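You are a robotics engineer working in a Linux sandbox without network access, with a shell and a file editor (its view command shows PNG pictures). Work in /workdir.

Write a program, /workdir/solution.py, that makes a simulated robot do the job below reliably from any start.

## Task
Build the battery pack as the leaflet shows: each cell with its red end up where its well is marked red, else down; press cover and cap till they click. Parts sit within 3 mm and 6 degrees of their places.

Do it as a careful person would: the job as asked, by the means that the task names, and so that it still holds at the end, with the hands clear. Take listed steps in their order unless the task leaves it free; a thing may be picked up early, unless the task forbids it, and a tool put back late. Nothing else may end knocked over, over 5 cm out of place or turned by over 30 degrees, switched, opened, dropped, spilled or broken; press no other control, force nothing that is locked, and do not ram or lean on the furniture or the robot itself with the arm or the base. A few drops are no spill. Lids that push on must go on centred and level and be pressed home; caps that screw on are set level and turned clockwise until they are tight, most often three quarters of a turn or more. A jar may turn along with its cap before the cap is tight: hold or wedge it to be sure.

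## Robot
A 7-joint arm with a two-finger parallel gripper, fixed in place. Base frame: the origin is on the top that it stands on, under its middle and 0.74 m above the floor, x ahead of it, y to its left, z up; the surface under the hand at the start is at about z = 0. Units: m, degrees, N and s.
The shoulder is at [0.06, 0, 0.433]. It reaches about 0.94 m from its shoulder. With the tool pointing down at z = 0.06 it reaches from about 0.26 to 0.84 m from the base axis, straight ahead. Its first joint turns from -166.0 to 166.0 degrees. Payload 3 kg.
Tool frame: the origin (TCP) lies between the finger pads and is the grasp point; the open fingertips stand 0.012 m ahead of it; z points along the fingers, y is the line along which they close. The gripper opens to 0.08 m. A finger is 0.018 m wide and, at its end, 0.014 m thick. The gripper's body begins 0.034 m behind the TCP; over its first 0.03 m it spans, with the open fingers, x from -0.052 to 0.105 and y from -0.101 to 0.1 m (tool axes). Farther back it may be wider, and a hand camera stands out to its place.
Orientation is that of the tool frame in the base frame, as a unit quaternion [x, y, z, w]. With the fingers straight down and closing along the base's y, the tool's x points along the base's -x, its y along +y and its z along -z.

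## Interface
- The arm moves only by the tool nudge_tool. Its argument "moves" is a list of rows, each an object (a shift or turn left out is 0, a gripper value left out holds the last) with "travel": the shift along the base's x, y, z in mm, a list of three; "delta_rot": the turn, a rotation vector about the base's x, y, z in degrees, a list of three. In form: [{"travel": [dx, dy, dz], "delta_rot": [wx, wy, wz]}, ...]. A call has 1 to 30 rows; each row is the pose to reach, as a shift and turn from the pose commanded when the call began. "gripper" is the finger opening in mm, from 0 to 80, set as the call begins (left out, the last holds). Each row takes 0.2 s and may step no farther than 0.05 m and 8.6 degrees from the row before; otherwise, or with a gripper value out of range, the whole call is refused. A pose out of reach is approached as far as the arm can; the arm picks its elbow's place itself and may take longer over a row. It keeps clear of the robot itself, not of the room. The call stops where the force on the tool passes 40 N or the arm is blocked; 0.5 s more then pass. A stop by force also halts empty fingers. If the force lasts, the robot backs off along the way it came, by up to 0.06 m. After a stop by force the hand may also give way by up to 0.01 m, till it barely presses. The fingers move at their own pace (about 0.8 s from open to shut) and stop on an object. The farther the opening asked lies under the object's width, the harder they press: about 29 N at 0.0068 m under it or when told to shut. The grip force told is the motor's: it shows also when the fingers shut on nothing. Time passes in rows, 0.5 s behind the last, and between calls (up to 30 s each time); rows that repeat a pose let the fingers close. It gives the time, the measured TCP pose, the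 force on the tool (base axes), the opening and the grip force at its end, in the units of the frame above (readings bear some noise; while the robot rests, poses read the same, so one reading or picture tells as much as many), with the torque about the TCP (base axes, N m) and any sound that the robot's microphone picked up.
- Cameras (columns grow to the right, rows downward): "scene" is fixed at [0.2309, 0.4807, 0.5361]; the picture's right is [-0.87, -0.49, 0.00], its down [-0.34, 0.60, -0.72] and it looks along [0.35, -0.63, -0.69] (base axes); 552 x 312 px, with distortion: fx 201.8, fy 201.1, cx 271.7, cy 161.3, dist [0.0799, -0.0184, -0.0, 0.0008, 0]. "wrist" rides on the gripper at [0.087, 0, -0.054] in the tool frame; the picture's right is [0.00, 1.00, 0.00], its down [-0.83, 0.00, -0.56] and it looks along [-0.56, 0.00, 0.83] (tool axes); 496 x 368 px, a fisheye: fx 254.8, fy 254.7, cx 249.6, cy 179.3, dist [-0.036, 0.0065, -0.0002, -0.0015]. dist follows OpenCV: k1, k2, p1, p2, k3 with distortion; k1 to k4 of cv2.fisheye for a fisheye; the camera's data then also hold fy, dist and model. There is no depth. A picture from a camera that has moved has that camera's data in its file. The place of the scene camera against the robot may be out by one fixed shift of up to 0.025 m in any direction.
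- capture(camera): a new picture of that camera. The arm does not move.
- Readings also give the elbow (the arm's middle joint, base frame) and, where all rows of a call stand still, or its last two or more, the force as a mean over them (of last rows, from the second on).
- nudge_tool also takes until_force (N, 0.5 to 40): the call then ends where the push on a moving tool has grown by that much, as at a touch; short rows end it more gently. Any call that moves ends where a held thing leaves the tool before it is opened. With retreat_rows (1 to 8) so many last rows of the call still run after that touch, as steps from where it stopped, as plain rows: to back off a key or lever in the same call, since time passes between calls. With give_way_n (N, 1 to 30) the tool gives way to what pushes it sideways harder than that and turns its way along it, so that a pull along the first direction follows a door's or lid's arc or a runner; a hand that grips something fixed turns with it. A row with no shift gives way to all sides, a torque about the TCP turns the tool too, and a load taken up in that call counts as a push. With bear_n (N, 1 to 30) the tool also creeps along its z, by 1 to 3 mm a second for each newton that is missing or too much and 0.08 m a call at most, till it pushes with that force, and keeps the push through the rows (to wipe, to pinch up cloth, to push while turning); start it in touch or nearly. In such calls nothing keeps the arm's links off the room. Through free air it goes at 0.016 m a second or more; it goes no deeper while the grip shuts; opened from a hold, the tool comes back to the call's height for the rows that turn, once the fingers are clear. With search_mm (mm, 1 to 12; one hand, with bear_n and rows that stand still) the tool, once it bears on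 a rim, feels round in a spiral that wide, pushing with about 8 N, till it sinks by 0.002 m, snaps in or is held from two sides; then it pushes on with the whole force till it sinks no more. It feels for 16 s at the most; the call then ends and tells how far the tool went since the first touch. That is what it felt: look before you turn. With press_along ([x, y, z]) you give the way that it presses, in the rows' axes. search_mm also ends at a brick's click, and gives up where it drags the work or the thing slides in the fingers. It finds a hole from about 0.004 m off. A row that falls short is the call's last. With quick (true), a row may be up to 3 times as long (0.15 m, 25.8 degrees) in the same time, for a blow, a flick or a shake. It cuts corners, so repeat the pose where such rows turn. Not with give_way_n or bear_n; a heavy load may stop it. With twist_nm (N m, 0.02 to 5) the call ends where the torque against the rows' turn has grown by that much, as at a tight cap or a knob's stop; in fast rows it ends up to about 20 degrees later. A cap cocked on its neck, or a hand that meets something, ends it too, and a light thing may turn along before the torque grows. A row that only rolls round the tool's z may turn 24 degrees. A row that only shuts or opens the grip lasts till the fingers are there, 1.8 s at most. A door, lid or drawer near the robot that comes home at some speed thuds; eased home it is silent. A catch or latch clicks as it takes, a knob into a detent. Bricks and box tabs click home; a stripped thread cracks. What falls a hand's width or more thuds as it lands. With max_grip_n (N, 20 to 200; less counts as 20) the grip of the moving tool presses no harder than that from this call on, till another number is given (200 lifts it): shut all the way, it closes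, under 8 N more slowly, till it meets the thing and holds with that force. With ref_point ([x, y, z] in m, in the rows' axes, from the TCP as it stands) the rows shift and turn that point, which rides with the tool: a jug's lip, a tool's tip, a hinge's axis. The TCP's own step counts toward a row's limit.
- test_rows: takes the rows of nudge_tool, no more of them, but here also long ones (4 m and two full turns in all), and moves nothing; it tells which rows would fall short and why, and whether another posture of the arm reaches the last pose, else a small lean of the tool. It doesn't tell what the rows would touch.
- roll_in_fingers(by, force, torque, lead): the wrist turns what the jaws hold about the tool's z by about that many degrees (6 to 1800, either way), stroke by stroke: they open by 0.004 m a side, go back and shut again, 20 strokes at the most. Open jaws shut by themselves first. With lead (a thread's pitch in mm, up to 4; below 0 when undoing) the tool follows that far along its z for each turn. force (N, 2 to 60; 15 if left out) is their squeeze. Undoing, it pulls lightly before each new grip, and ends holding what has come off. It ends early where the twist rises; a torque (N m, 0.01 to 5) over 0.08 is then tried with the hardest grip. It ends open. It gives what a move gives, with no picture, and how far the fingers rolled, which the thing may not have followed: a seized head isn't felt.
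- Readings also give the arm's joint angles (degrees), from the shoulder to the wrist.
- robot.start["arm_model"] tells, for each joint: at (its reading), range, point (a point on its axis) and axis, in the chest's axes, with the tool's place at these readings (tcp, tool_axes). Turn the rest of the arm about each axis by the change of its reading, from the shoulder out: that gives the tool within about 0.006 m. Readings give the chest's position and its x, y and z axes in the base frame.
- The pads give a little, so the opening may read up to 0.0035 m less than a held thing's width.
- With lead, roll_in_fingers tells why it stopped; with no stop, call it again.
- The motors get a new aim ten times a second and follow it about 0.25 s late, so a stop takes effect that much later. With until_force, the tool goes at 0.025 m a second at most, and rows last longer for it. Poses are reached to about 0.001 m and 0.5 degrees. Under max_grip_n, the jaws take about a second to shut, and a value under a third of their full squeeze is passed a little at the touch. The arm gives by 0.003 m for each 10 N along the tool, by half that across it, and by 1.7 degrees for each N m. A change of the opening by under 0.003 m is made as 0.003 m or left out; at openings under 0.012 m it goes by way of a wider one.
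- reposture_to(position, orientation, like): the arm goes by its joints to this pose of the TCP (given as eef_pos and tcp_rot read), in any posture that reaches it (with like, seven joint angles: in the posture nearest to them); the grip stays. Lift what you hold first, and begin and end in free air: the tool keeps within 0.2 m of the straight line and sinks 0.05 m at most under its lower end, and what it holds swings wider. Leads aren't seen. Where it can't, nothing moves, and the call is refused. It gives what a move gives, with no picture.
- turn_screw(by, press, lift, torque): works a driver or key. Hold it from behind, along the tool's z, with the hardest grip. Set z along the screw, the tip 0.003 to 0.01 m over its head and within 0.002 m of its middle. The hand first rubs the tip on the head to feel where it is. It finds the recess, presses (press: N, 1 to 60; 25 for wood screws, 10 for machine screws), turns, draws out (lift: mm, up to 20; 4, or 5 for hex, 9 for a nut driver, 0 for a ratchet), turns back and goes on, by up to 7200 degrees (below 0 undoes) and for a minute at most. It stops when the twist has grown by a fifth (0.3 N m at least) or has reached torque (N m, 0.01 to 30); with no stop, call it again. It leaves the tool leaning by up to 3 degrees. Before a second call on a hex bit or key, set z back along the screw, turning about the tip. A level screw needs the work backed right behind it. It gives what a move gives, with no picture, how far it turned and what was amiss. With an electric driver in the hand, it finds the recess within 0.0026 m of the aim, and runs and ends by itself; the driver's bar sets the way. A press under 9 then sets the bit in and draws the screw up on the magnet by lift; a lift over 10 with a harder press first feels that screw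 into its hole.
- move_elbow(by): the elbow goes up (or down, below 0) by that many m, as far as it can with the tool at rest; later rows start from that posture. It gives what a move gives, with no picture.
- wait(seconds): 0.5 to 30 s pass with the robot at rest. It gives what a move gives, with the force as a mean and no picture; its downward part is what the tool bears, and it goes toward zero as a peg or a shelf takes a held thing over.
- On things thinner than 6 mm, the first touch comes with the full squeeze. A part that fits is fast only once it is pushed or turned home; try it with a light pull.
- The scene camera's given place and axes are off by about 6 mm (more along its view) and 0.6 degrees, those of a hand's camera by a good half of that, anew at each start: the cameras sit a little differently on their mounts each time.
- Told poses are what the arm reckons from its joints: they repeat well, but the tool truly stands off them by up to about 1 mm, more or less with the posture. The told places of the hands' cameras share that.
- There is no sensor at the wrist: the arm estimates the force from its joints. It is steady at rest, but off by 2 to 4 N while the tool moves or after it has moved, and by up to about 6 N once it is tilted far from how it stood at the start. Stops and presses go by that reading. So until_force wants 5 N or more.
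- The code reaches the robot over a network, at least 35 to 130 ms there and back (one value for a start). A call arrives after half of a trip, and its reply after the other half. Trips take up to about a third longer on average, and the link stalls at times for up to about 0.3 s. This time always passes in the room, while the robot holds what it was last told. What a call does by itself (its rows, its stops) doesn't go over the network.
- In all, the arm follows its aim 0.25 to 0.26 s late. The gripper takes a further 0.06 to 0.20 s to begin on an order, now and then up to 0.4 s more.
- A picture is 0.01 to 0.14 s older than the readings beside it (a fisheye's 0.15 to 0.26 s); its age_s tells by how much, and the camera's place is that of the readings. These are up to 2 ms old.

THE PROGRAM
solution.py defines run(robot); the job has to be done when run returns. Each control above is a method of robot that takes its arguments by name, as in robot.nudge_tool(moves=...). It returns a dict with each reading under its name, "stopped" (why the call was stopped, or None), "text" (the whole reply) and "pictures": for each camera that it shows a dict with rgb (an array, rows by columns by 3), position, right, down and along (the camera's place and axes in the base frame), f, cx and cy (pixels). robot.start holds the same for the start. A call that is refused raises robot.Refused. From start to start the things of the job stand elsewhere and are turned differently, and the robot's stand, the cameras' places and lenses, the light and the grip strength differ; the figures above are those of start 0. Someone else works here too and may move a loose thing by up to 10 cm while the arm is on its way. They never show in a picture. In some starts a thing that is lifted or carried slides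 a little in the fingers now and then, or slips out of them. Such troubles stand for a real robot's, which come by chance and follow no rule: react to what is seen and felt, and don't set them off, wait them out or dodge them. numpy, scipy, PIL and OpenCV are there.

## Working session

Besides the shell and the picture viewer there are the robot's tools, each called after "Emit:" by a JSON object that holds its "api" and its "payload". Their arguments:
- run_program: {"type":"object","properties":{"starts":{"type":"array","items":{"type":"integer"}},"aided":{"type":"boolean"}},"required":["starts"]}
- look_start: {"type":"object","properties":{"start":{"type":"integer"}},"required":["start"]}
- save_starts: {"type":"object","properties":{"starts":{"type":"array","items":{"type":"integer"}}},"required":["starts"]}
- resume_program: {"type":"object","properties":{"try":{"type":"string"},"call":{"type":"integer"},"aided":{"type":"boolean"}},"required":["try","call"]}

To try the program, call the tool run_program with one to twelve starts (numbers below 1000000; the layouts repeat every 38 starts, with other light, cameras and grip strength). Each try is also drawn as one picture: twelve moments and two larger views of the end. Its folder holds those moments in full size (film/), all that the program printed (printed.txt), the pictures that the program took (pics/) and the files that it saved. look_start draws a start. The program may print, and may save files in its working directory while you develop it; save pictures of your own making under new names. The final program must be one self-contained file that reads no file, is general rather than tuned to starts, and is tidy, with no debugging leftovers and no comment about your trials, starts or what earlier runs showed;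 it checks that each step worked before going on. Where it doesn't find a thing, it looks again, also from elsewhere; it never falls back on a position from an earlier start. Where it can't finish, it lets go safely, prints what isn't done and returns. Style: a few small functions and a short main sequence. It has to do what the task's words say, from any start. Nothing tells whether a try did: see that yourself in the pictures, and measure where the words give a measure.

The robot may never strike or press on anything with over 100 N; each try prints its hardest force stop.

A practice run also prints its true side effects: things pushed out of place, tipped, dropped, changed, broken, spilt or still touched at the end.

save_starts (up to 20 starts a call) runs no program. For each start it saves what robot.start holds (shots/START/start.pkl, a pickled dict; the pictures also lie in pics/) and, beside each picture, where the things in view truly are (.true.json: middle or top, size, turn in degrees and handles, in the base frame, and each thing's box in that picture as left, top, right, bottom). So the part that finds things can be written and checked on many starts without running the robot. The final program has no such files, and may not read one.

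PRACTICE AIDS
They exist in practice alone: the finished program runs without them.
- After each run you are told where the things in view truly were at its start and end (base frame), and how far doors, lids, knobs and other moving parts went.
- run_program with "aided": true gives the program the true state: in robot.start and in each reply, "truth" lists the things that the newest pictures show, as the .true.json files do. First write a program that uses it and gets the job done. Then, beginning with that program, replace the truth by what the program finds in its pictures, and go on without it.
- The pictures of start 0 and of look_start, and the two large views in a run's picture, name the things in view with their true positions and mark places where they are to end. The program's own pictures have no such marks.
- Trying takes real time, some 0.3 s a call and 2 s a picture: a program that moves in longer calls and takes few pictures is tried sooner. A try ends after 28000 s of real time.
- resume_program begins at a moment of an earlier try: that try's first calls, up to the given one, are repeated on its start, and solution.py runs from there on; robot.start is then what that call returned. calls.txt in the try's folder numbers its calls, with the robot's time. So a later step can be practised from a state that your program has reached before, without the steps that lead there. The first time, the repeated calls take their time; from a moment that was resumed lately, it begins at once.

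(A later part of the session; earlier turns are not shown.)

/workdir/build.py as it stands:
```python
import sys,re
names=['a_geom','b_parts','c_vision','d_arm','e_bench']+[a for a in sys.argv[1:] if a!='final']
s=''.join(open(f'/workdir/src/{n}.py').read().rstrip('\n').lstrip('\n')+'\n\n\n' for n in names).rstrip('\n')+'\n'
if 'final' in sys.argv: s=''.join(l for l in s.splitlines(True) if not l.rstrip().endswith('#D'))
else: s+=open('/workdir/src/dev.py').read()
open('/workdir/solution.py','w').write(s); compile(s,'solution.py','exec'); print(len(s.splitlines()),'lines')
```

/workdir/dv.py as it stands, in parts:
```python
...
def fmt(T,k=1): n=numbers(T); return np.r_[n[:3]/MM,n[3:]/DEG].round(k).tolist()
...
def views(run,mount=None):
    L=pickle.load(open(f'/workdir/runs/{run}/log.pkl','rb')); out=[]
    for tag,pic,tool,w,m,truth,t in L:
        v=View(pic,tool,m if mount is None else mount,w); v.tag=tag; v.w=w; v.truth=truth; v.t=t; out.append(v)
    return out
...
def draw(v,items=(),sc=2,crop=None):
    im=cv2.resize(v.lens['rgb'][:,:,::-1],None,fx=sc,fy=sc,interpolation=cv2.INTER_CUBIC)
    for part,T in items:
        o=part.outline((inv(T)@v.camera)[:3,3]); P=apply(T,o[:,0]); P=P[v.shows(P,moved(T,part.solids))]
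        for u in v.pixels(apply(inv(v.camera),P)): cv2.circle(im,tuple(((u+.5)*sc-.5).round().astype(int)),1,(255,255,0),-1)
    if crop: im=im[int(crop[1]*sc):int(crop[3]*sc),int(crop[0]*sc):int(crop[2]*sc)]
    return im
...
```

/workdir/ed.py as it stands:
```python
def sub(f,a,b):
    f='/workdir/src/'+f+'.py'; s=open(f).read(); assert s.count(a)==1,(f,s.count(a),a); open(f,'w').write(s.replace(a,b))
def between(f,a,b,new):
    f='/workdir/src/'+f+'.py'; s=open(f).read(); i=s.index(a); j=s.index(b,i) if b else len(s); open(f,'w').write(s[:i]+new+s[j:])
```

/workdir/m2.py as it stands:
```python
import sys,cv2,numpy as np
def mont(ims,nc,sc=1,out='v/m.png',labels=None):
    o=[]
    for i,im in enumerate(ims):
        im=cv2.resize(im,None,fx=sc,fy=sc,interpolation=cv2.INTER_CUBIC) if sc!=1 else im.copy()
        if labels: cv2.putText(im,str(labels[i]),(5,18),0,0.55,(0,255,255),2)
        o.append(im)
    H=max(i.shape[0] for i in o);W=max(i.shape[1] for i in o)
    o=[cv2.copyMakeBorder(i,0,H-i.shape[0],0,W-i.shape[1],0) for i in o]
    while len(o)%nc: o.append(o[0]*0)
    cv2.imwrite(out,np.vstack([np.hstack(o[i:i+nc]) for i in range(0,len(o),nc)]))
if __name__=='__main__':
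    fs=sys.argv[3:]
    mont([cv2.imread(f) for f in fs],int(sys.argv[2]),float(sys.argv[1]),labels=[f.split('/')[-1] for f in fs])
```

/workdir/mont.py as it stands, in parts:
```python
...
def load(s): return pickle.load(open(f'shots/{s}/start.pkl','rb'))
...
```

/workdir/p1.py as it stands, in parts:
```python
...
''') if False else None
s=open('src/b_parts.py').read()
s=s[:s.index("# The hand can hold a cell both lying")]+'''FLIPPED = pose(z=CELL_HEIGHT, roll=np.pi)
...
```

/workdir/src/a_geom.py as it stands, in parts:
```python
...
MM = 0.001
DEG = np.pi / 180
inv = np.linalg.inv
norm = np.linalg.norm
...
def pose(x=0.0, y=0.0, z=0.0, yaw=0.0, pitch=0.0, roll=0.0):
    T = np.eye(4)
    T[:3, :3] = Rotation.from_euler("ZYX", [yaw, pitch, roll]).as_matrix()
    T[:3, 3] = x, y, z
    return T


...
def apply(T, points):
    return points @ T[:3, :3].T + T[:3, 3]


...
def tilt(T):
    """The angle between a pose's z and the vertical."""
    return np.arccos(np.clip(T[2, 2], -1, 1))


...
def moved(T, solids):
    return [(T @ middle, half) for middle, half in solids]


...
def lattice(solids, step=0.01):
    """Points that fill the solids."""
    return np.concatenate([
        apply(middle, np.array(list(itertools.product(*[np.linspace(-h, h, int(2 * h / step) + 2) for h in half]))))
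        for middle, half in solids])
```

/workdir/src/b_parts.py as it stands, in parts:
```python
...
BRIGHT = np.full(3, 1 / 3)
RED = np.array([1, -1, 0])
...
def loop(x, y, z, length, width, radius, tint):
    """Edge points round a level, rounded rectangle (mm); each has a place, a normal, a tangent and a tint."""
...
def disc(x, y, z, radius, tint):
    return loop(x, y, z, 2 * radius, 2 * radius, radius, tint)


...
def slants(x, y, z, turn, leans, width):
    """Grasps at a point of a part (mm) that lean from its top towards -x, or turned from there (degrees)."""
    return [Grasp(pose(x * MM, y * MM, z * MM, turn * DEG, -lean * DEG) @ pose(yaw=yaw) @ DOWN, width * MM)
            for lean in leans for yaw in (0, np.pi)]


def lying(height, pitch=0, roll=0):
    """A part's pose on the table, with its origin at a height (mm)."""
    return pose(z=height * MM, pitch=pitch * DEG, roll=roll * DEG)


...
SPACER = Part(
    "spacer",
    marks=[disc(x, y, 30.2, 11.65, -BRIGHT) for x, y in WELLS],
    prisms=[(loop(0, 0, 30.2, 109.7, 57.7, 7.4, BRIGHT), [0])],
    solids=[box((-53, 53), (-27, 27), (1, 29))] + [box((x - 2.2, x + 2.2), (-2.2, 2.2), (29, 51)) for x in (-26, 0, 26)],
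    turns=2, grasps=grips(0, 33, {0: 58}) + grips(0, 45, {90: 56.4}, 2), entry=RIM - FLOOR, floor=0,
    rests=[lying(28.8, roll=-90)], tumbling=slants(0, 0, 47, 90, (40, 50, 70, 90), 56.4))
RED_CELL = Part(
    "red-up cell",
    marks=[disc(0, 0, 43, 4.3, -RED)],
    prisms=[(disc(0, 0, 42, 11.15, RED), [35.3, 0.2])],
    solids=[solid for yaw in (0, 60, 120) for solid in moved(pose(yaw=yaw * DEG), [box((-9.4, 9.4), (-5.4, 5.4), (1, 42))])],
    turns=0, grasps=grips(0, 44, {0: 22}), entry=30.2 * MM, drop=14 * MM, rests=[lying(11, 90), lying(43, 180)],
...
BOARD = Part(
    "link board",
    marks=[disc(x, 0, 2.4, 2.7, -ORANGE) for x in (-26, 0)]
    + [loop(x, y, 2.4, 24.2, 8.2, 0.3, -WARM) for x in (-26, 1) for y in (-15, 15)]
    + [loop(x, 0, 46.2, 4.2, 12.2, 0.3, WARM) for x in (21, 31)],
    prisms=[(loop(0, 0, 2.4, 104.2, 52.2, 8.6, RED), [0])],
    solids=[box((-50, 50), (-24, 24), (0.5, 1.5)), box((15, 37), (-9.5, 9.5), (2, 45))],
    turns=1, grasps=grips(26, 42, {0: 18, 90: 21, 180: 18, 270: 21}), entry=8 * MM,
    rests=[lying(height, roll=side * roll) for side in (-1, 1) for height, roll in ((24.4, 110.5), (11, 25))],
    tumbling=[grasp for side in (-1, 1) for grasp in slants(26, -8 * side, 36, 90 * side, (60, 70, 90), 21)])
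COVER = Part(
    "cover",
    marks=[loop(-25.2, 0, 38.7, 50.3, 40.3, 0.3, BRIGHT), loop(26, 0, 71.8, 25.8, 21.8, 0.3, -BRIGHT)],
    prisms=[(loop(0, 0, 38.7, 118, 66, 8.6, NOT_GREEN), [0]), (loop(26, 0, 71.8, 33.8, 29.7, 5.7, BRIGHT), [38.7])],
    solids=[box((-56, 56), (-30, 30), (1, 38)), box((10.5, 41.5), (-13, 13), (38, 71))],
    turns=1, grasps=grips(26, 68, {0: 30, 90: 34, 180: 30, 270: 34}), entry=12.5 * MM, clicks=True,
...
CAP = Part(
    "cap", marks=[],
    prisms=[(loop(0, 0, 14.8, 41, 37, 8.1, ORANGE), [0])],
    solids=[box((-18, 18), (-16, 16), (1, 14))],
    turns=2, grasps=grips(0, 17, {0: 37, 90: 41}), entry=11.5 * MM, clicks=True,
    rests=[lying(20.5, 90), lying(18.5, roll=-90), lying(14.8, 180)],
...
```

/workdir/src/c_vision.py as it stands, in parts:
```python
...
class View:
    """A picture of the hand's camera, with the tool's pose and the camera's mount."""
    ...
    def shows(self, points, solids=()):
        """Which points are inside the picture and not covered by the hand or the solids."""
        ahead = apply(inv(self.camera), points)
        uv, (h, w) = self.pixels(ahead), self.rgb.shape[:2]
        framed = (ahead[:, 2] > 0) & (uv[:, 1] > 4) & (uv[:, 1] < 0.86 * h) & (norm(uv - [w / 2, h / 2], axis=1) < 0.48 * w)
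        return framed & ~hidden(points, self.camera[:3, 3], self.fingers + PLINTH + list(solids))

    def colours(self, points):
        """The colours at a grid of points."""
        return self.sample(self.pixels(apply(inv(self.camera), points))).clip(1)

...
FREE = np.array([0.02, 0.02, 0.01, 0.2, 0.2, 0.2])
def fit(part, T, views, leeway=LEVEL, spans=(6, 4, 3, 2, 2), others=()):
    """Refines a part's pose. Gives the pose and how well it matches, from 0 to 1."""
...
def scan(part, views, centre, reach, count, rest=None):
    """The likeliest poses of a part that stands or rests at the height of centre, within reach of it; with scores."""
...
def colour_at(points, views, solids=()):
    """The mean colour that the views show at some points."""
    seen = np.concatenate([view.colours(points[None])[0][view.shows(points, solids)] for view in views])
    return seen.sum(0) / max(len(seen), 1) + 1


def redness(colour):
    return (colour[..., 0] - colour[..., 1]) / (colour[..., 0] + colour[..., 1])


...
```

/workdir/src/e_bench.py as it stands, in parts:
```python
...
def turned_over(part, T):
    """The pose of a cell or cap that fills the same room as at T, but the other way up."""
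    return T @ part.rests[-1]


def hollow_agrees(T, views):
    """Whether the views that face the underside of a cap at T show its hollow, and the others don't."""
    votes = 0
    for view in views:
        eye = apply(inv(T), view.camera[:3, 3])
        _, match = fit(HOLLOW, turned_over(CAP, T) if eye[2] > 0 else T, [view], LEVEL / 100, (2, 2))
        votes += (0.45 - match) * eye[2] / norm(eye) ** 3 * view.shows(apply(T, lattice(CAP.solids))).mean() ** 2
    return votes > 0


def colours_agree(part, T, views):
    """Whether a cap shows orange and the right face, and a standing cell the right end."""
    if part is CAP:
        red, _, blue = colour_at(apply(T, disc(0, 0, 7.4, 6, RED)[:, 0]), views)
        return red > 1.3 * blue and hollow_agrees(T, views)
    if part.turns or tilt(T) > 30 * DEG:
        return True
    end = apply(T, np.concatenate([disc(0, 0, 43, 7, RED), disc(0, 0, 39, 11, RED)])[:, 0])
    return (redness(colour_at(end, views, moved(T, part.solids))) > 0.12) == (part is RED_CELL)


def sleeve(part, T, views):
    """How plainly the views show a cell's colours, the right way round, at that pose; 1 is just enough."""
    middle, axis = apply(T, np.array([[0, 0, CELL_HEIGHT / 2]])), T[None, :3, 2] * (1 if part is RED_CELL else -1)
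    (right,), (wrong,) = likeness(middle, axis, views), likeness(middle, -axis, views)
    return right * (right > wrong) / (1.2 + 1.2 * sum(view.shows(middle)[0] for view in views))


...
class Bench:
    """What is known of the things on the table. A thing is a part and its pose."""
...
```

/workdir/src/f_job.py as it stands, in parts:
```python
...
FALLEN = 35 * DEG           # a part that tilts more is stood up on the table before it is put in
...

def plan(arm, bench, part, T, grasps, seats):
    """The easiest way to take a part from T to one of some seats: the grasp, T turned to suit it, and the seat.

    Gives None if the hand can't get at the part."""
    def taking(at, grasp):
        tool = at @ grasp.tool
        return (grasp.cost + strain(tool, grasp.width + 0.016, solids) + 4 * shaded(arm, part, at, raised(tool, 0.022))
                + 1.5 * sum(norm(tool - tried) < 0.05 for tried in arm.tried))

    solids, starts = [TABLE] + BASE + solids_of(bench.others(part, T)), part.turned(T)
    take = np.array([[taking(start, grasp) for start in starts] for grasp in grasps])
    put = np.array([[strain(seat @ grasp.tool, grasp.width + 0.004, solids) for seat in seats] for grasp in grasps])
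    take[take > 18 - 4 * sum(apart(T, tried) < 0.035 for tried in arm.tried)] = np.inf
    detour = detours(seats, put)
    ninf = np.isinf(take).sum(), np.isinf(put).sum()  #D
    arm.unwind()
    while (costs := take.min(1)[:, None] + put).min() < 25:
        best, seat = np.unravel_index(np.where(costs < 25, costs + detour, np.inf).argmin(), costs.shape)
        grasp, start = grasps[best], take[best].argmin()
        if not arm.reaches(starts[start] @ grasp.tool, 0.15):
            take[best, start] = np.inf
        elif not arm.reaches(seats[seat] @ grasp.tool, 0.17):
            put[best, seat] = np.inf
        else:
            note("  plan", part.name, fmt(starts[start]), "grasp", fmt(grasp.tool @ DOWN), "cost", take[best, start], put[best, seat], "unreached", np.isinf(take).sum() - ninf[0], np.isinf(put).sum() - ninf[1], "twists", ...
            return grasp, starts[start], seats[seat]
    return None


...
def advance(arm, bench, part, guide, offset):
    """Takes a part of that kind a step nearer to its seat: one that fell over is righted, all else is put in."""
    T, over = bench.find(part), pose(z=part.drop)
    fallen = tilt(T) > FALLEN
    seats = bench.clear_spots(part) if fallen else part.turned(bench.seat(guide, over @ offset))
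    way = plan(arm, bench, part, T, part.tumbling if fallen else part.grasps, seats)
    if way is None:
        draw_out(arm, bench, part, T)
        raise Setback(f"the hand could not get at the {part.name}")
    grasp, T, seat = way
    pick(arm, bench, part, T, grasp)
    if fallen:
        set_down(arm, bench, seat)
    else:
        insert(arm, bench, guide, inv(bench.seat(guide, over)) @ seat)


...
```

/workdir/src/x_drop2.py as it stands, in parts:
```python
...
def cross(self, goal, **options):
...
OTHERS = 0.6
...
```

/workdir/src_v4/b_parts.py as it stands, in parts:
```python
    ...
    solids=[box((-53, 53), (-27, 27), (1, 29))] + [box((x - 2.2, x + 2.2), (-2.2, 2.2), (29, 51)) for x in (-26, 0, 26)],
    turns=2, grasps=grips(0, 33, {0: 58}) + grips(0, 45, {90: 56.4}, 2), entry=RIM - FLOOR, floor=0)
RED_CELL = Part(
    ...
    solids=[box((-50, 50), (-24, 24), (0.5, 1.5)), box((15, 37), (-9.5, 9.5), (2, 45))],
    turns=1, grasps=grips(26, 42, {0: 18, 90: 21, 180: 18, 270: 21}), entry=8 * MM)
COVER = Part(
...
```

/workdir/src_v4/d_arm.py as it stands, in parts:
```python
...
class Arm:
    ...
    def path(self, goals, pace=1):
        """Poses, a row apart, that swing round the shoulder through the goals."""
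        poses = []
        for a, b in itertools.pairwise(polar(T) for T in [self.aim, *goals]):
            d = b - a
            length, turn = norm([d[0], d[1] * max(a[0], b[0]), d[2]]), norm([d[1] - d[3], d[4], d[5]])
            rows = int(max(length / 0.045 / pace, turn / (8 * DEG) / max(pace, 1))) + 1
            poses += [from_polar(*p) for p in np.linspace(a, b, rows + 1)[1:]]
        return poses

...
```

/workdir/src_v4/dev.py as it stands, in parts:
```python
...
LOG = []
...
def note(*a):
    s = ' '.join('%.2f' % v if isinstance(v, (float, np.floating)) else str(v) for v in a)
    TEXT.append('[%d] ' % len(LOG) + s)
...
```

```bash
cd /workdir; cat > t43.py <<'E'
from dv import *
import glob,os,dv
dv.QUIET=True
# data set: cap at rest (upright or flipped), fitted pose, single views
out=[]
for d in sorted(glob.glob('runs/03[2345]*_start*')):
    run=os.path.basename(d)
    if not os.path.exists(d+'/log.pkl'): continue
    V=views(run)
    if len(V)<12: continue
    mount=inv(V[-1].tool)@V[-1].camera
    n=0
    for i,v in enumerate(V):
        v.camera=v.tool@mount
        if v.tag in('check_hold',): continue
        for t in v.truth or []:
            if t['name']=='cap' and t['centre'][2]>0 and (t.get('tilt',0)<2 or t.get('tilt',0)>178):
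                T=pose(*t['centre'][:2],t['centre'][2]-.0075,t['yaw']*DEG)
                if v.shows(apply(T,lattice(CAP.solids))).mean()<0.8: continue
                dist=norm(v.camera[:3,3]-T[:3,3])
                if dist>0.33 or (t.get('tilt',0)<2 and dist>0.2 and i%3): continue
                T,m=max((fit(CAP,T@pose(yaw=y),[v]) for y in (0,np.pi/2)),key=lambda f:f[1])
                if m>0.4: out.append((run,i+1,v.tag,t.get('tilt',0)>90,T,m,dist,v.lens,v.tool,mount,v.w))
pickle.dump(out,open('caps.pkl','wb')); print(len(out),sum(o[3] for o in out), set(o[0] for o in out if o[3]))
E
python t43.py
cat > t44.py <<'E'
from dv import *
D=pickle.load(open('caps.pkl','rb'))
def relief(T,v,z=14.8):
    x,y=np.meshgrid(np.arange(-16,16.1,1),np.arange(-14,14.1,1))
    g=apply(T,np.stack([x,y,0*x+z],-1)*MM)
    c=np.log(v.colours(g)[...,0]+10)
    hp=gaussian_filter(c,0.7)-gaussian_filter(c,3)
    return c.std(), hp.std(), np.abs(hp).mean()
R=[]
for run,i,tag,fl,T,m,dist,lens,tool,mount,w in D:
    v=View(lens,tool,mount,w)
    c=v.colours(apply(T,lattice(CAP.solids,.008))[None])[0]; rb=((c[:,0]-c[:,2])/(c[:,0]+c[:,2]))
    eye=apply(inv(T),v.camera[:3,3])
    R.append((fl,dist,*relief(T,v),rb.mean(),np.percentile(rb,75),eye[2]/norm(eye)))
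R=np.array(R); np.set_printoptions(precision=3,suppress=True,linewidth=200)
for lo,hi in((0,.13),(.13,.2),(.2,.26),(.26,.4)):
    for fl in(0,1):
        s=R[(R[:,0]==fl)&(R[:,1]>lo)&(R[:,1]<=hi)]
        if len(s): print(lo,hi,fl,len(s),*[np.percentile(s[:,k],[0,5,50,95,100]) for k in(2,3,5)])
E
python t44.py
```

```text
0 0 set()Traceback (most recent call last):
  File "/workdir/t44.py", line 18, in <module>
    s=R[(R[:,0]==fl)&(R[:,1]>lo)&(R[:,1]<=hi)]
         ~^^^^^
IndexError: too many indices for array: array is 1-dimensional, but 2 were indexed
```

```bash
cd /workdir; python -c "
from dv import *
V=views('035_start101'); print([t for t in V[20].truth if 'cap' in t['name']]); print([t['name'] for t in V[5].truth])"
```

```text
[{'name': 'terminal cap', 'centre': [0.36, 0.124, 0.019], 'size': [0.041, 0.037, 0.015], 'yaw': -127.0, 'tilt': 90, 'foot_top_z': [0.0, 0.037]}]
['cell spacer', 'battery cell', 'battery cell', 'battery cell', 'battery cell', 'battery cell', 'battery cell', 'battery cell', 'battery cell', 'link board', 'battery cover', 'terminal cap', 'battery case', 'cell stand', 'cell stand', 'battery pack leaflet']
```

```bash
cd /workdir; sed -i "s/t\['name'\]=='cap'/t['name']=='terminal cap'/" t43.py; time python t43.py; python t44.py
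```

```text
280 86 {'033_start116', '033_start119', '033_start117'}
0 0.13 0 42 [0.004 0.015 0.103 0.203 0.22 ] [0.002 0.004 0.019 0.038 0.041] [0.425 0.545 0.773 0.859 0.869]
0 0.13 1 10 [0.2   0.218 0.344 0.586 0.628] [0.047 0.05  0.083 0.14  0.145] [0.677 0.69  0.819 0.845 0.845]
0.13 0.2 0 78 [0.003 0.003 0.015 0.086 0.29 ] [0.002 0.002 0.004 0.011 0.113] [0.396 0.426 0.728 0.82  0.848]
0.13 0.2 1 24 [0.164 0.176 0.315 0.487 0.57 ] [0.043 0.045 0.061 0.112 0.117] [0.59  0.596 0.731 0.817 0.846]
0.2 0.26 0 39 [0.002 0.003 0.01  0.139 0.59 ] [0.001 0.002 0.004 0.02  0.1  ] [0.275 0.422 0.677 0.818 0.845]
0.2 0.26 1 40 [0.146 0.175 0.252 0.38  0.384] [0.035 0.042 0.058 0.139 0.147] [0.381 0.469 0.712 0.748 0.79 ]
0.26 0.4 0 35 [0.004 0.007 0.012 0.103 0.422] [0.002 0.003 0.005 0.019 0.09 ] [0.222 0.521 0.757 0.852 0.855]
0.26 0.4 1 12 [0.141 0.165 0.36  0.386 0.386] [0.033 0.039 0.076 0.103 0.126] [0.489 0.532 0.602 0.795 0.8  ]
real	0m6.643s
user	0m5.958s
sys	0m0.856s
```

```bash
cd /workdir; cat > t44.py <<'E'
from dv import *
D=pickle.load(open('caps.pkl','rb'))
def relief(T,v,z=14.8):
    x,y=np.meshgrid(np.arange(-16,16.1,1),np.arange(-14,14.1,1))
    g=apply(T,np.stack([x,y,0*x+z],-1)*MM)
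    c=np.log(v.colours(g)[...,0]+10)
    hp=abs(gaussian_filter(c,0.7)-gaussian_filter(c,2))
    return np.median(hp), np.percentile(hp,75), hp.mean()
R=[]
for run,i,tag,fl,T,m,dist,lens,tool,mount,w in D:
    v=View(lens,tool,mount,w)
    R.append((fl,dist,*relief(T,v)))
    if not fl and R[-1][2]>0.008: print(run,i,tag,m,np.round(R[-1],3))
R=np.array(R); np.set_printoptions(precision=3,suppress=True,linewidth=200)
for lo,hi in((0,.13),(.13,.2),(.2,.26),(.26,.4)):
    for fl in(0,1):
        s=R[(R[:,0]==fl)&(R[:,1]>lo)&(R[:,1]<=hi)]
        if len(s): print(lo,hi,fl,len(s),*[np.percentile(s[:,k],[0,5,50,95,100]) for k in(2,3,4)])
E
python t44.py
```

```text
032_start100 76 pick 0.6938775510204082 [0.    0.115 0.009 0.017 0.013]
032_start101 72 pick 0.8604651162790697 [0.    0.107 0.01  0.023 0.016]
032_start103 28 pick 0.6943049615337735 [0.    0.249 0.009 0.044 0.032]
032_start109 28 pick 0.5908549768584115 [0.    0.324 0.009 0.017 0.014]
032_start109 70 pick 0.8181818181818182 [0.    0.115 0.008 0.017 0.014]
033_start112 17 approach 0.5581395348837209 [0.    0.196 0.009 0.058 0.039]
035_start101 12 pick 0.8775510204081632 [0.    0.107 0.009 0.023 0.016]
035_start101 101 pick 0.7755102040816326 [0.    0.107 0.009 0.02  0.015]
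0 0.13 0 42 [0.001 0.002 0.004 0.009 0.01 ] [0.002 0.004 0.009 0.02  0.023] [0.001 0.003 0.007 0.015 0.016]
0 0.13 1 10 [0.014 0.015 0.024 0.046 0.047] [0.027 0.028 0.048 0.092 0.096] [0.022 0.023 0.036 0.066 0.067]
0.13 0.2 0 78 [0.001 0.001 0.002 0.004 0.009] [0.001 0.002 0.003 0.007 0.058] [0.001 0.001 0.002 0.005 0.039]
0.13 0.2 1 24 [0.014 0.014 0.019 0.03  0.037] [0.025 0.025 0.039 0.056 0.081] [0.019 0.019 0.026 0.045 0.058]
0.2 0.26 0 39 [0.001 0.001 0.002 0.003 0.009] [0.001 0.002 0.003 0.006 0.044] [0.001 0.001 0.002 0.006 0.032]
0.2 0.26 1 40 [0.01  0.012 0.017 0.021 0.026] [0.02  0.023 0.037 0.048 0.052] [0.016 0.016 0.027 0.05  0.052]
0.26 0.4 0 35 [0.001 0.001 0.002 0.004 0.009] [0.002 0.002 0.003 0.009 0.034] [0.001 0.001 0.002 0.008 0.027]
0.26 0.4 1 12 [0.013 0.014 0.019 0.021 0.022] [0.023 0.024 0.042 0.049 0.053] [0.016 0.017 0.031 0.04  0.048]
```

```bash
cd /workdir; cat > t45.py <<'E'
from dv import *
import re
D=pickle.load(open('caps.pkl','rb'))
def orange(T,vs):
    P=apply(T,lattice(CAP.solids,.008))
    c=np.concatenate([v.colours(P[None])[0][v.shows(P)] for v in vs])
    if not len(c): return 0,0,0,0
    rb=((c[:,0]-c[:,2])/(c[:,0]+c[:,2]+20)); rg=(c[:,0]-c[:,1])/(c[:,0]+c[:,1]+20)
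    return rb.mean(),np.percentile(rb,75),rg.mean(),np.percentile(rg,75)
np.set_printoptions(precision=2,suppress=True,linewidth=200)
R=np.array([orange(T,[View(lens,tool,mount,w)]) for run,i,tag,fl,T,m,dist,lens,tool,mount,w in D])
print(np.percentile(R,[0,1,3,10,50,100],axis=0).T)
for d,r in zip(D,R):
    if r[3]<.2: print(d[0],d[1],d[2],d[3],round(d[5],2),round(d[6],2),r)
V=views('035_start101'); F=[]
for l in open('runs/035_start101/notes.txt'):
    m=re.match(r'\[(\d+)\]\s+cand cap (\[.*\]) (\S+) (\S+)',l)
    if m and float(m[4])>1:
        i=int(m[1]); n=eval(m[2]); T=pose(*np.array(n[:3])*MM,*np.array(n[3:])*DEG)
        tr=[t for v in V[i-3:i] for t in v.truth if t['name']=='terminal cap']
        good=bool(tr) and norm(apply(T,np.array([0,0,.0074]))-tr[0]['centre'])<.015
        F.append((good,*orange(T,V[i-3:i]),*n[:3]))
F=np.array(F)
for g in(0,1): print(g,(F[:,0]==g).sum(),np.percentile(F[F[:,0]==g,1:5],[0,10,50,90,97,100],axis=0).T)
print(F[(F[:,0]==0)&(F[:,4]>.21)])
E
python t45.py
```

```text
[[ 0.19  0.36  0.38  0.44  0.66  0.77]
 [ 0.29  0.39  0.41  0.48  0.7   0.81]
 [-0.1   0.14  0.17  0.2   0.28  0.39]
 [ 0.1   0.16  0.18  0.22  0.29  0.45]]
032_start102 8 circle False 0.95 0.19 [0.47 0.48 0.19 0.19]
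032_start102 15 insert False 0.85 0.18 [0.44 0.43 0.2  0.19]
032_start102 25 insert False 1.0 0.17 [0.5  0.53 0.18 0.18]
032_start102 40 insert False 0.73 0.18 [0.4  0.43 0.17 0.18]
032_start102 46 approach False 0.98 0.24 [0.41 0.4  0.17 0.16]
032_start102 50 insert False 0.83 0.18 [0.52 0.54 0.18 0.18]
032_start102 61 insert False 0.67 0.21 [0.51 0.53 0.18 0.19]
032_start102 68 approach False 0.96 0.2 [0.54 0.56 0.19 0.19]
032_start103 70 look_around False 0.8 0.23 [0.43 0.44 0.16 0.16]
032_start107 40 insert False 0.95 0.2 [0.37 0.38 0.15 0.16]
032_start107 61 insert False 0.93 0.28 [0.49 0.49 0.19 0.19]
032_start107 67 insert False 0.96 0.25 [0.39 0.39 0.16 0.16]
032_start109 28 pick False 0.59 0.32 [ 0.19  0.4  -0.1   0.1 ]
032_start110 37 approach False 0.96 0.21 [0.43 0.43 0.2  0.19]
032_start110 40 insert False 0.89 0.19 [0.37 0.38 0.17 0.18]
033_start114 37 approach False 0.98 0.24 [0.4  0.4  0.17 0.17]
033_start114 41 insert False 0.96 0.2 [0.4  0.41 0.18 0.18]
035_start104 25 look_around False 0.75 0.21 [0.4  0.42 0.2  0.2 ]
035_start104 43 look_around False 0.79 0.21 [0.39 0.41 0.19 0.19]
035_start104 89 approach False 0.54 0.12 [0.36 0.41 0.18 0.2 ]
035_start104 100 approach False 0.58 0.18 [0.37 0.39 0.18 0.19]
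035_start104 220 approach False 0.6 0.25 [0.23 0.29 0.1  0.14]
0 238 [[ 0.06  0.15  0.28  0.36  0.56  0.59]
 [ 0.06  0.24  0.32  0.45  0.62  0.64]
 [-0.19 -0.02  0.09  0.12  0.27  0.29]
 [-0.02  0.08  0.11  0.29  0.36  0.49]]
1 11 [[0.53 0.54 0.66 0.72 0.72 0.72]
 [0.66 0.67 0.73 0.77 0.78 0.78]
 [0.22 0.22 0.28 0.31 0.32 0.32]
 [0.27 0.29 0.31 0.33 0.34 0.34]]
[[  0.     0.15   0.43  -0.09   0.37 302.6   26.9   32.9 ]
 [  0.     0.14   0.39  -0.1    0.34 312.1   16.5   26.2 ]
 [  0.     0.11   0.3   -0.13   0.22 312.9   17.7   27.  ]
 [  0.     0.16   0.25   0.13   0.22 441.9  257.2   -8.1 ]
 [  0.     0.59   0.62   0.28   0.3  532.   503.1   44.  ]
 [  0.     0.51   0.62   0.25   0.29 529.3  486.7   49.4 ]
 [  0.     0.59   0.62   0.28   0.3  532.6  504.9   43.  ]
 [  0.     0.56   0.62   0.27   0.3  533.2  485.6   46.4 ]
 [  0.     0.13   0.47  -0.09   0.38 360.8  384.1   31.9 ]
 [  0.     0.15   0.5   -0.07   0.41 344.3  384.6   26.1 ]
 [  0.     0.13   0.47  -0.08   0.39 350.   375.7   32.3 ]
 [  0.     0.26   0.54   0.23   0.49 380.8  243.2   13.4 ]
 [  0.     0.59   0.63   0.29   0.3  531.7  503.1   43.8 ]
 [  0.     0.56   0.63   0.27   0.3  530.2  483.2   48.3 ]
 [  0.     0.53   0.63   0.25   0.3  530.   478.2   54.3 ]
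 [  0.     0.56   0.62   0.27   0.3  532.1  489.1   44.1 ]
 [  0.     0.47   0.62   0.22   0.29 534.4  472.2   66.3 ]
 [  0.     0.32   0.43   0.17   0.29 600.1  302.1   56.1 ]
 [  0.     0.3    0.4    0.16   0.26 599.6  303.5   57.3 ]
 [  0.     0.21   0.37   0.15   0.24 448.3  248.    -1.8 ]
 [  0.     0.58   0.62   0.28   0.3  532.9  501.8   33.5 ]
 [  0.     0.59   0.62   0.28   0.3  532.5  504.1   42.7 ]
 [  0.     0.2    0.34   0.14   0.22 445.   217.8    7.5 ]
 [  0.     0.17   0.45  -0.07   0.39 318.2   29.6   39.4 ]
 [  0.     0.16   0.45  -0.07   0.38 308.7   41.    44.5 ]
 [  0.     0.15   0.39  -0.09   0.32 315.1   23.    32.2 ]
 [  0.     0.15   0.43  -0.08   0.36 304.    31.    34.9 ]
 [  0.     0.37   0.64   0.18   0.3  517.5  461.4   49.  ]
 [  0.     0.58   0.64   0.28   0.31 532.5  502.7   36.9 ]
 [  0.     0.59   0.62   0.28   0.29 532.6  505.6   42.  ]]
```

```bash
cd /workdir; python - <<'E'
from ed import *
between('e_bench','def hollow_agrees','def sleeve','''def hollow_agrees(T, views):
    """Whether the views that face the top of a cap at T show it plain, and those that face its underside don't."""
    votes, face = 0, np.moveaxis(np.mgrid[-16:17, -14:15, 0:1][..., 0], 0, -1) * MM
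    for view in views:
        eye = apply(inv(T), view.camera[:3, 3])
        points = apply(turned_over(CAP, T) if eye[2] > 0 else T, face)
        shade = np.log(view.colours(points)[..., 0] + 10)
        relief = np.median(abs(gaussian_filter(shade, 0.7) - gaussian_filter(shade, 2)))
        votes += np.log(0.012 / (relief + 0.004 / 2)) * eye[2] / norm(eye) ** 3 * view.shows(points.reshape(-1, 3)).mean() ** 2
    return votes > 0


def colours_agree(part, T, views):
    """How far a cap shows orange and the right face, and a standing cell the right end; from 0 to 1."""
    if part is CAP:
        orange = redness(colour_at(apply(T, lattice(CAP.solids)), views))
        return np.clip((orange - 0.1) / 0.08, 0, 1) * hollow_agrees(T, views)
    if part.turns or tilt(T) > 30 * DEG:
        return 1
    end = apply(T, np.concatenate([disc(0, 0, 43, 7, RED), disc(0, 0, 39, 11, RED)])[:, 0])
    return (redness(colour_at(end, views, moved(T, part.solids))) > 0.12) == (part is RED_CELL)


''')
sub('e_bench','np.log(0.012 / (relief + 0.004 / 2))','np.log(0.013 / (relief + 0.001))')
s=open('src/b_parts.py').read()
import re
s=re.sub(r'HOLLOW = .*\n','',s); open('src/b_parts.py','w').write(s)
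sub('d_arm','norm([d[1] - d[3], d[4], d[5]])','norm([abs(d[1] - d[3]) + 1.5 * abs(d[5]), 1.5 * d[4]])')
sub('d_arm','turn / (8 * DEG)','turn / (7.6 * DEG)')
E
cat ed.py; grep -n "def hollow_agrees" -A22 src/e_bench.py | head -30; ./n.sh 035_start104 105 113 "track|in hand|seen (red|white|cell|spacer|cap|cover)" 150 | head -30; python show.py 035_start104 3 1 103 104 105
```

```text
def sub(f,a,b):
    f='/workdir/src/'+f+'.py'; s=open(f).read(); assert s.count(a)==1,(f,s.count(a),a); open(f,'w').write(s.replace(a,b))
def between(f,a,b,new):
    f='/workdir/src/'+f+'.py'; s=open(f).read(); i=s.index(a); j=s.index(b,i) if b else len(s); open(f,'w').write(s[:i]+new+s[j:])
74:def hollow_agrees(T, views):
75-    """Whether the views that face the top of a cap at T show it plain, and those that face its underside don't."""
76-    votes, face = 0, np.moveaxis(np.mgrid[-16:17, -14:15, 0:1][..., 0], 0, -1) * MM
77-    for view in views:
78-        eye = apply(inv(T), view.camera[:3, 3])
79-        points = apply(turned_over(CAP, T) if eye[2] > 0 else T, face)
80-        shade = np.log(view.colours(points)[..., 0] + 10)
81-        relief = np.median(abs(gaussian_filter(shade, 0.7) - gaussian_filter(shade, 2)))
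82-        votes += np.log(0.013 / (relief + 0.001)) * eye[2] / norm(eye) ** 3 * view.shows(points.reshape(-1, 3)).mean() ** 2
83-    return votes > 0
84-
85-
86-def colours_agree(part, T, views):
87-    """How far a cap shows orange and the right face, and a standing cell the right end; from 0 to 1."""
88-    if part is CAP:
89-        orange = redness(colour_at(apply(T, lattice(CAP.solids)), views))
90-        return np.clip((orange - 0.1) / 0.08, 0, 1) * hollow_agrees(T, views)
91-    if part.turns or tilt(T) > 30 * DEG:
92-        return 1
93-    end = apply(T, np.concatenate([disc(0, 0, 43, 7, RED), disc(0, 0, 39, 11, RED)])[:, 0])
94-    return (redness(colour_at(end, views, moved(T, part.solids))) > 0.12) == (part is RED_CELL)
95-
96-
[105]    cand link board [389.2, 310.0, -5.0, 179.6, 0.6, -109.6] 0.98 1.69
[105]    cand link board [387.1, 309.2, -5.3, 179.7, 0.6, -107.7] 0.97 1.67
[105]    cand link board [401.1, 310.6, -4.6, -0.1, 0.0, 111.4] 0.82 1.41
[105]    cand link board [231.2, 245.2, -11.4, -54.3, -22.5, 55.8] 0.47 0.80
[105]    cand link board [254.7, 47.9, 27.3, -166.4, -2.7, -64.6] 0.46 0.79
[105]    cand link board [390.0, 280.0, 4.0, 179.9, -0.1, -34.0] 0.44 0.75
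[105] LANDED link board ([0.251, 0.064, 0.016], -167.0, 112)
[105] == link board [0.0, 0.0, 50.0]
[109]    cand link board [141.8, 216.6, -32.6, -75.4, -6.2, -99.3] 0.58 0.99
[109]    cand link board [142.1, 216.4, -31.3, 104.4, 4.2, 99.6] 0.57 0.98
[109]    cand link board [142.3, 216.3, -30.4, 104.2, 2.9, 99.5] 0.57 0.98
[109]    cand link board [175.1, 221.2, 2.7, 101.2, -10.4, 26.6] 0.42 0.72
[113]    cand link board [432.2, 299.8, -7.0, 179.8, -0.2, -85.7] 0.89 1.53
[113] SETBACK no link board was found [567.2, 321.0, 269.9, -57.8, -19.8, 179.7]
```

View /workdir/v/m.png

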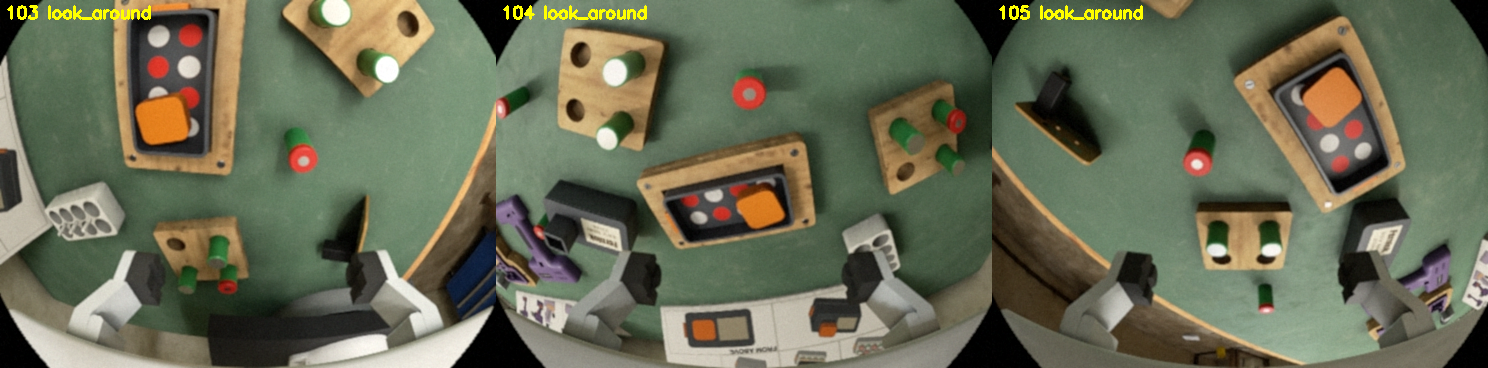

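```bash
cd /workdir; cat > t46.py <<'E'
from dv import *
V=views('035_start104'); mount=inv(V[-1].tool)@V[-1].camera
B2=replace(BOARD,prisms=BOARD.prisms+[(loop(26,0,46,21,18,0.8,-BRIGHT),[2.4])])
for name,P in(('old',BOARD),('new',B2)):
  for vs,c,r in((V[102:105],pose(.26,.12),.2),(V[105:109],pose(.39,.255),.55),(V[109:113],pose(.39,.255),.55)):
    for rest in P.rests[::2]:
        g=scan(P,vs,c,r,4,rest)
        print(name,[(fmt(T,0)[:2],fmt(T,0)[3],round(float(s),2)) for T,s in g])
T=pose(.251,.064,0,-167*DEG)
best=None
for rest in BOARD.rests[::2]:
    for dx in range(-20,21,5):
      for dy in range(-20,21,5):
        f=fit(B2,pose(dx*MM,dy*MM)@T@rest,V[102:105],FREE,(8,6,4,3,2,2))
        if best is None or f[1]>best[1]: best=f
print(fmt(best[0]),best[1],fit(BOARD,best[0],V[102:105],FREE)[1])
u=[i for i,v in enumerate(V) if v.tag=='approach' and 86<i<102]
ims=[draw(V[i],[(B2,best[0])],2) for i in(102,104)]
for i in (87,88):
    t=[t for t in V[i].truth if t['name']=='link board'][0]
    f=max((fit(B2,pose(*t['centre'][:2],0,t['yaw']*DEG+y),[V[i]]) for y in(0,np.pi)),key=lambda f:f[1]); print(fmt(f[0]),f[1],fmt(fit(BOARD,f[0],[V[i]])[0]),fit(BOARD,f[0],[V[i]])[1])
    ims.append(draw(V[i],[(B2,f[0])],2))
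mont([cv2.resize(i,None,fx=.8,fy=.8) for i in ims],2)
E
python t46.py
```

```text
old [([364.0, 302.0], -180.0, 0.35), ([392.0, 302.0], -180.0, 0.33), ([176.0, 184.0], -160.0, 0.32), ([420.0, 302.0], -180.0, 0.31)]
old [([398.0, 302.0], 0.0, 0.4), ([422.0, 302.0], 0.0, 0.35), ([376.0, 302.0], 0.0, 0.32), ([182.0, 186.0], 16.0, 0.3)]
old [([280.0, 399.0], 108.0, 0.37), ([156.0, 213.0], -76.0, 0.37), ([782.0, 175.0], 4.0, 0.36), ([160.0, 197.0], -76.0, 0.36)]
old [([280.0, 397.0], -72.0, 0.4), ([156.0, 215.0], 104.0, 0.37), ([150.0, 231.0], 108.0, 0.36), ([802.0, 367.0], 4.0, 0.35)]
old [([222.0, 379.0], -68.0, 0.41), ([772.0, 367.0], 176.0, 0.4), ([448.0, 301.0], -180.0, 0.39), ([814.0, 261.0], 76.0, 0.39)]
old [([806.0, 227.0], -100.0, 0.41), ([794.0, 367.0], 4.0, 0.41), ([810.0, 243.0], -104.0, 0.41), ([814.0, 261.0], -104.0, 0.4)]
new [([362.0, 302.0], -180.0, 0.36), ([450.0, 302.0], -180.0, 0.3), ([392.0, 302.0], -180.0, 0.29), ([420.0, 302.0], -180.0, 0.28)]
new [([398.0, 302.0], 0.0, 0.41), ([422.0, 302.0], 0.0, 0.31), ([374.0, 302.0], 0.0, 0.29), ([160.0, 174.0], 160.0, 0.25)]
new [([450.0, 301.0], -180.0, 0.35), ([280.0, 399.0], 108.0, 0.35), ([156.0, 203.0], -80.0, 0.34), ([774.0, 367.0], 176.0, 0.33)]
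new [([150.0, 229.0], 108.0, 0.36), ([398.0, 301.0], 0.0, 0.36), ([280.0, 401.0], -68.0, 0.35), ([288.0, 377.0], -68.0, 0.32)]
new [([448.0, 301.0], -180.0, 0.4), ([772.0, 367.0], 176.0, 0.4), ([812.0, 253.0], 76.0, 0.36), ([820.0, 367.0], -180.0, 0.34)]
new [([814.0, 261.0], -104.0, 0.38), ([810.0, 243.0], -104.0, 0.37), ([220.0, 379.0], 112.0, 0.36), ([396.0, 301.0], 0.0, 0.36)]
[254.4, 40.9, 23.8, -168.1, -4.7, 115.5] 0.3474929949436536 0.32448817306491917
[398.1, 387.1, 0.0, -133.0, 0.0, 0.0] 0.8383458646616542 [398.1, 387.1, 0.0, -132.9, 0.0, 0.0] 0.9181818181818182
[398.6, 387.4, 0.0, -133.0, 0.0, 0.0] 0.7601809954751131 [398.6, 387.4, 0.0, -132.9, 0.0, 0.0] 0.9147727272727273
```

View /workdir/v/m.png

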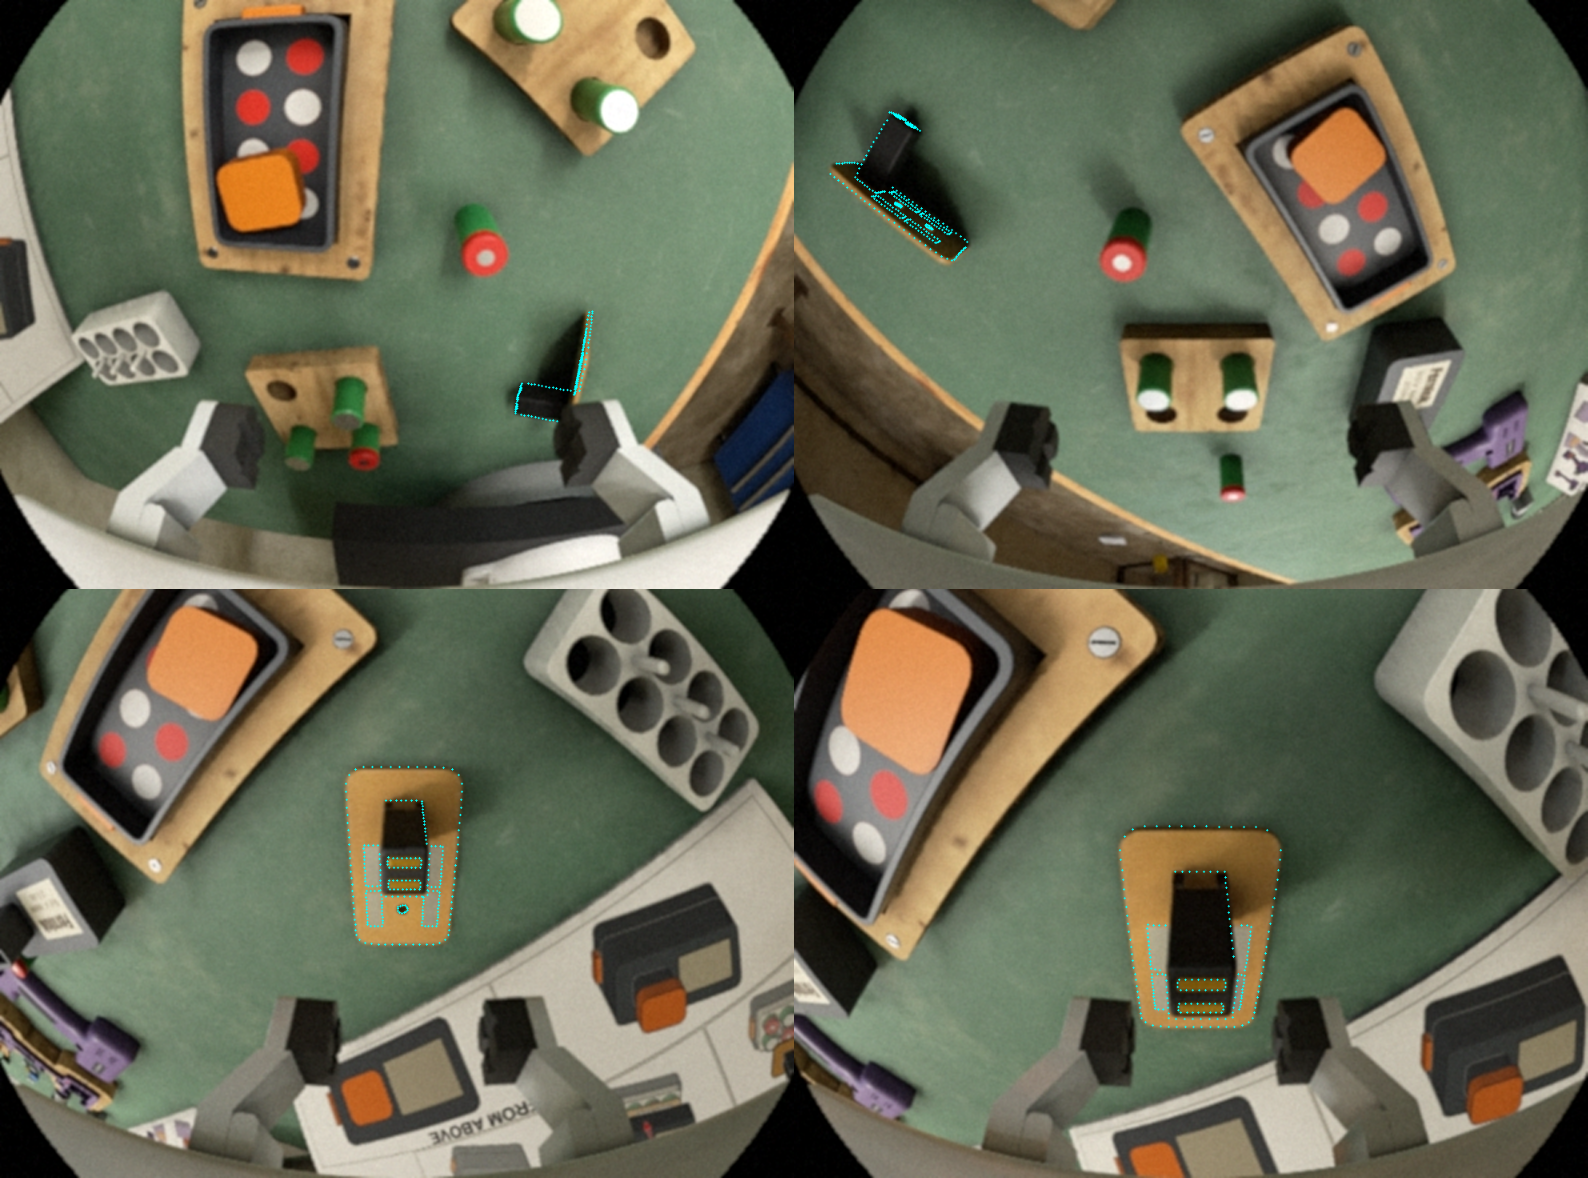

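```bash
cd /workdir; python - <<'E'
from ed import *
sub('b_parts',''', entry=8 * MM,
    rests=[lying(height, roll=side * roll) for side in (-1, 1) for height, roll in ((24.4, 110.5), (11, 25))],
    tumbling=[grasp for side in (-1, 1) for grasp in slants(26, -8 * side, 36, 90 * side, (60, 70, 90), 21)])''',''', entry=8 * MM)''')
sub('b_parts',''', floor=0,
    rests=[lying(28.8, roll=-90)], tumbling=slants(0, 0, 47, 90, (40, 50, 70, 90), 56.4))''',''', floor=0)''')
sub('f_job','def plan(arm, bench, part, T, grasps, seats):','def plan(arm, bench, part, T, seats):')
sub('f_job','''    take = np.array([[taking''','''    grasps, room = (part.tumbling or part.grasps, 0.016) if tilt(T) > FALLEN else (part.grasps, 0.004)
    take = np.array([[taking''')
sub('f_job','grasp.width + 0.004, solids) for seat','grasp.width + room, solids) for seat')
sub('f_job','T, part.tumbling if fallen else part.grasps, seats)','T, seats)')
E
cat src/x_drop2.py; cat src/x_drop.py; cat brief.py
```

```text
import random
RNG = random.Random()
_cross = Bench.cross
def cross(self, goal, **options):
    arm = self.arm
    if arm.load and sys._getframe(1).f_code.co_name == 'insert' and RNG.random() < (0.0 if not arm.load.turns else OTHERS) and arm.load not in cross.done:
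        cross.done.append(arm.load)
        height = max(0.087 + arm.aim[2, 3], goal[2, 3] + 0.07)
        way = arm.path(crossing(arm.aim, goal, height), 0.6)
        k = RNG.randrange(4, len(way) + 1)
        arm.attempt(*way[:k])
        name, arm.load = arm.load.name, None
        arm.state = arm.robot.nudge_tool(moves=arm.rows([arm.aim] * 3), gripper=80)
        note('DROP', name, k, len(way), fmt(arm.pose)[:3])
        raise Setback('it was dropped')
    return _cross(self, goal, **options)
cross.count = 0
OTHERS = 0.6
cross.done = []
Bench.cross = cross
import random
RNG = random.Random()
_cross = Bench.cross
def cross(self, goal, **options):
    arm = self.arm
    if arm.load and sys._getframe(1).f_code.co_name == 'insert' and RNG.random() < (0.4 if not arm.load.turns else OTHERS) and cross.count < 3:
        cross.count += 1
        height = max(0.087 + arm.aim[2, 3], goal[2, 3] + 0.07)
        way = arm.path(crossing(arm.aim, goal, height), 0.6)
        k = RNG.randrange(4, len(way) + 1)
        arm.attempt(*way[:k])
        name, arm.load = arm.load.name, None
        arm.state = arm.robot.nudge_tool(moves=arm.rows([arm.aim] * 3), gripper=80)
        note('DROP', name, k, len(way), fmt(arm.pose)[:3])
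        raise Setback('it was dropped')
    return _cross(self, goal, **options)
cross.count = 0
OTHERS = 0.0
Bench.cross = cross
import sys,re,glob,numpy as np
for f in sorted(glob.glob(f'runs/{sys.argv[1]}*/notes.txt'),key=lambda f:int(f.split('start')[1].split('/')[0])):
    pk=[]; out=[]; lo={}
    for l in open(f):
        l=l.rstrip()
        if '] ==' in l: pk.append(0)
        if '  peck' in l: pk[-1]+=1
        m=re.search(r'cost (\S+) (\S+) unreached (\d+) (\d+)',l)
        if m and (float(m.group(1))+float(m.group(2))>5 or int(m.group(3))+int(m.group(4))>0): out.append(l)
        if 'SETBACK' in l or 'Traceback' in l or 'Error' in l or 'out of reach' in l or 'thud' in l: out.append(l)
        m=re.search(r'\]\s+(near|gripped|seated) .*\] (\S+)$',l)
        if m: lo[m.group(1)]=min(lo.get(m.group(1),1),float(m.group(2)))


    print(f.split('/')[1],'pecks',''.join(str(p) if p<10 else '(%d)'%p for p in pk),lo,'unwinds',open(f).read().count('unwound'))
    for l in out[:14]: print('     ',re.sub(r'\s+',' ',l)[:190])
```

```bash
cd /workdir; python - <<'E'
from ed import *
sub('x_drop2',"RNG.random() < (0.0 if not arm.load.turns else OTHERS) and arm.load not in cross.done:","cross.done.count(arm.load) < {CAP: 2, COVER: 1}.get(arm.load, 0):")
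E
cat >> src/x_drop2.py <<'E'
KEY = {SPACER: 'spacer', BOARD: 'board', COVER: 'cover', CAP: 'cap'}
_around = Bench.look_around
def around(self, spot):
    _around(self, spot)
    part = cross.done[-1] if cross.done else None
    for entry in LOG[:-4:-1]:
        for t in entry[5] or []:
            if KEY.get(part, '?') in t['name']: return note('LANDED', t['name'], t['centre'], t['yaw'], t.get('tilt'))
Bench.look_around = around
E
python build.py f_job x_drop2
```

```text
1348 lines
```

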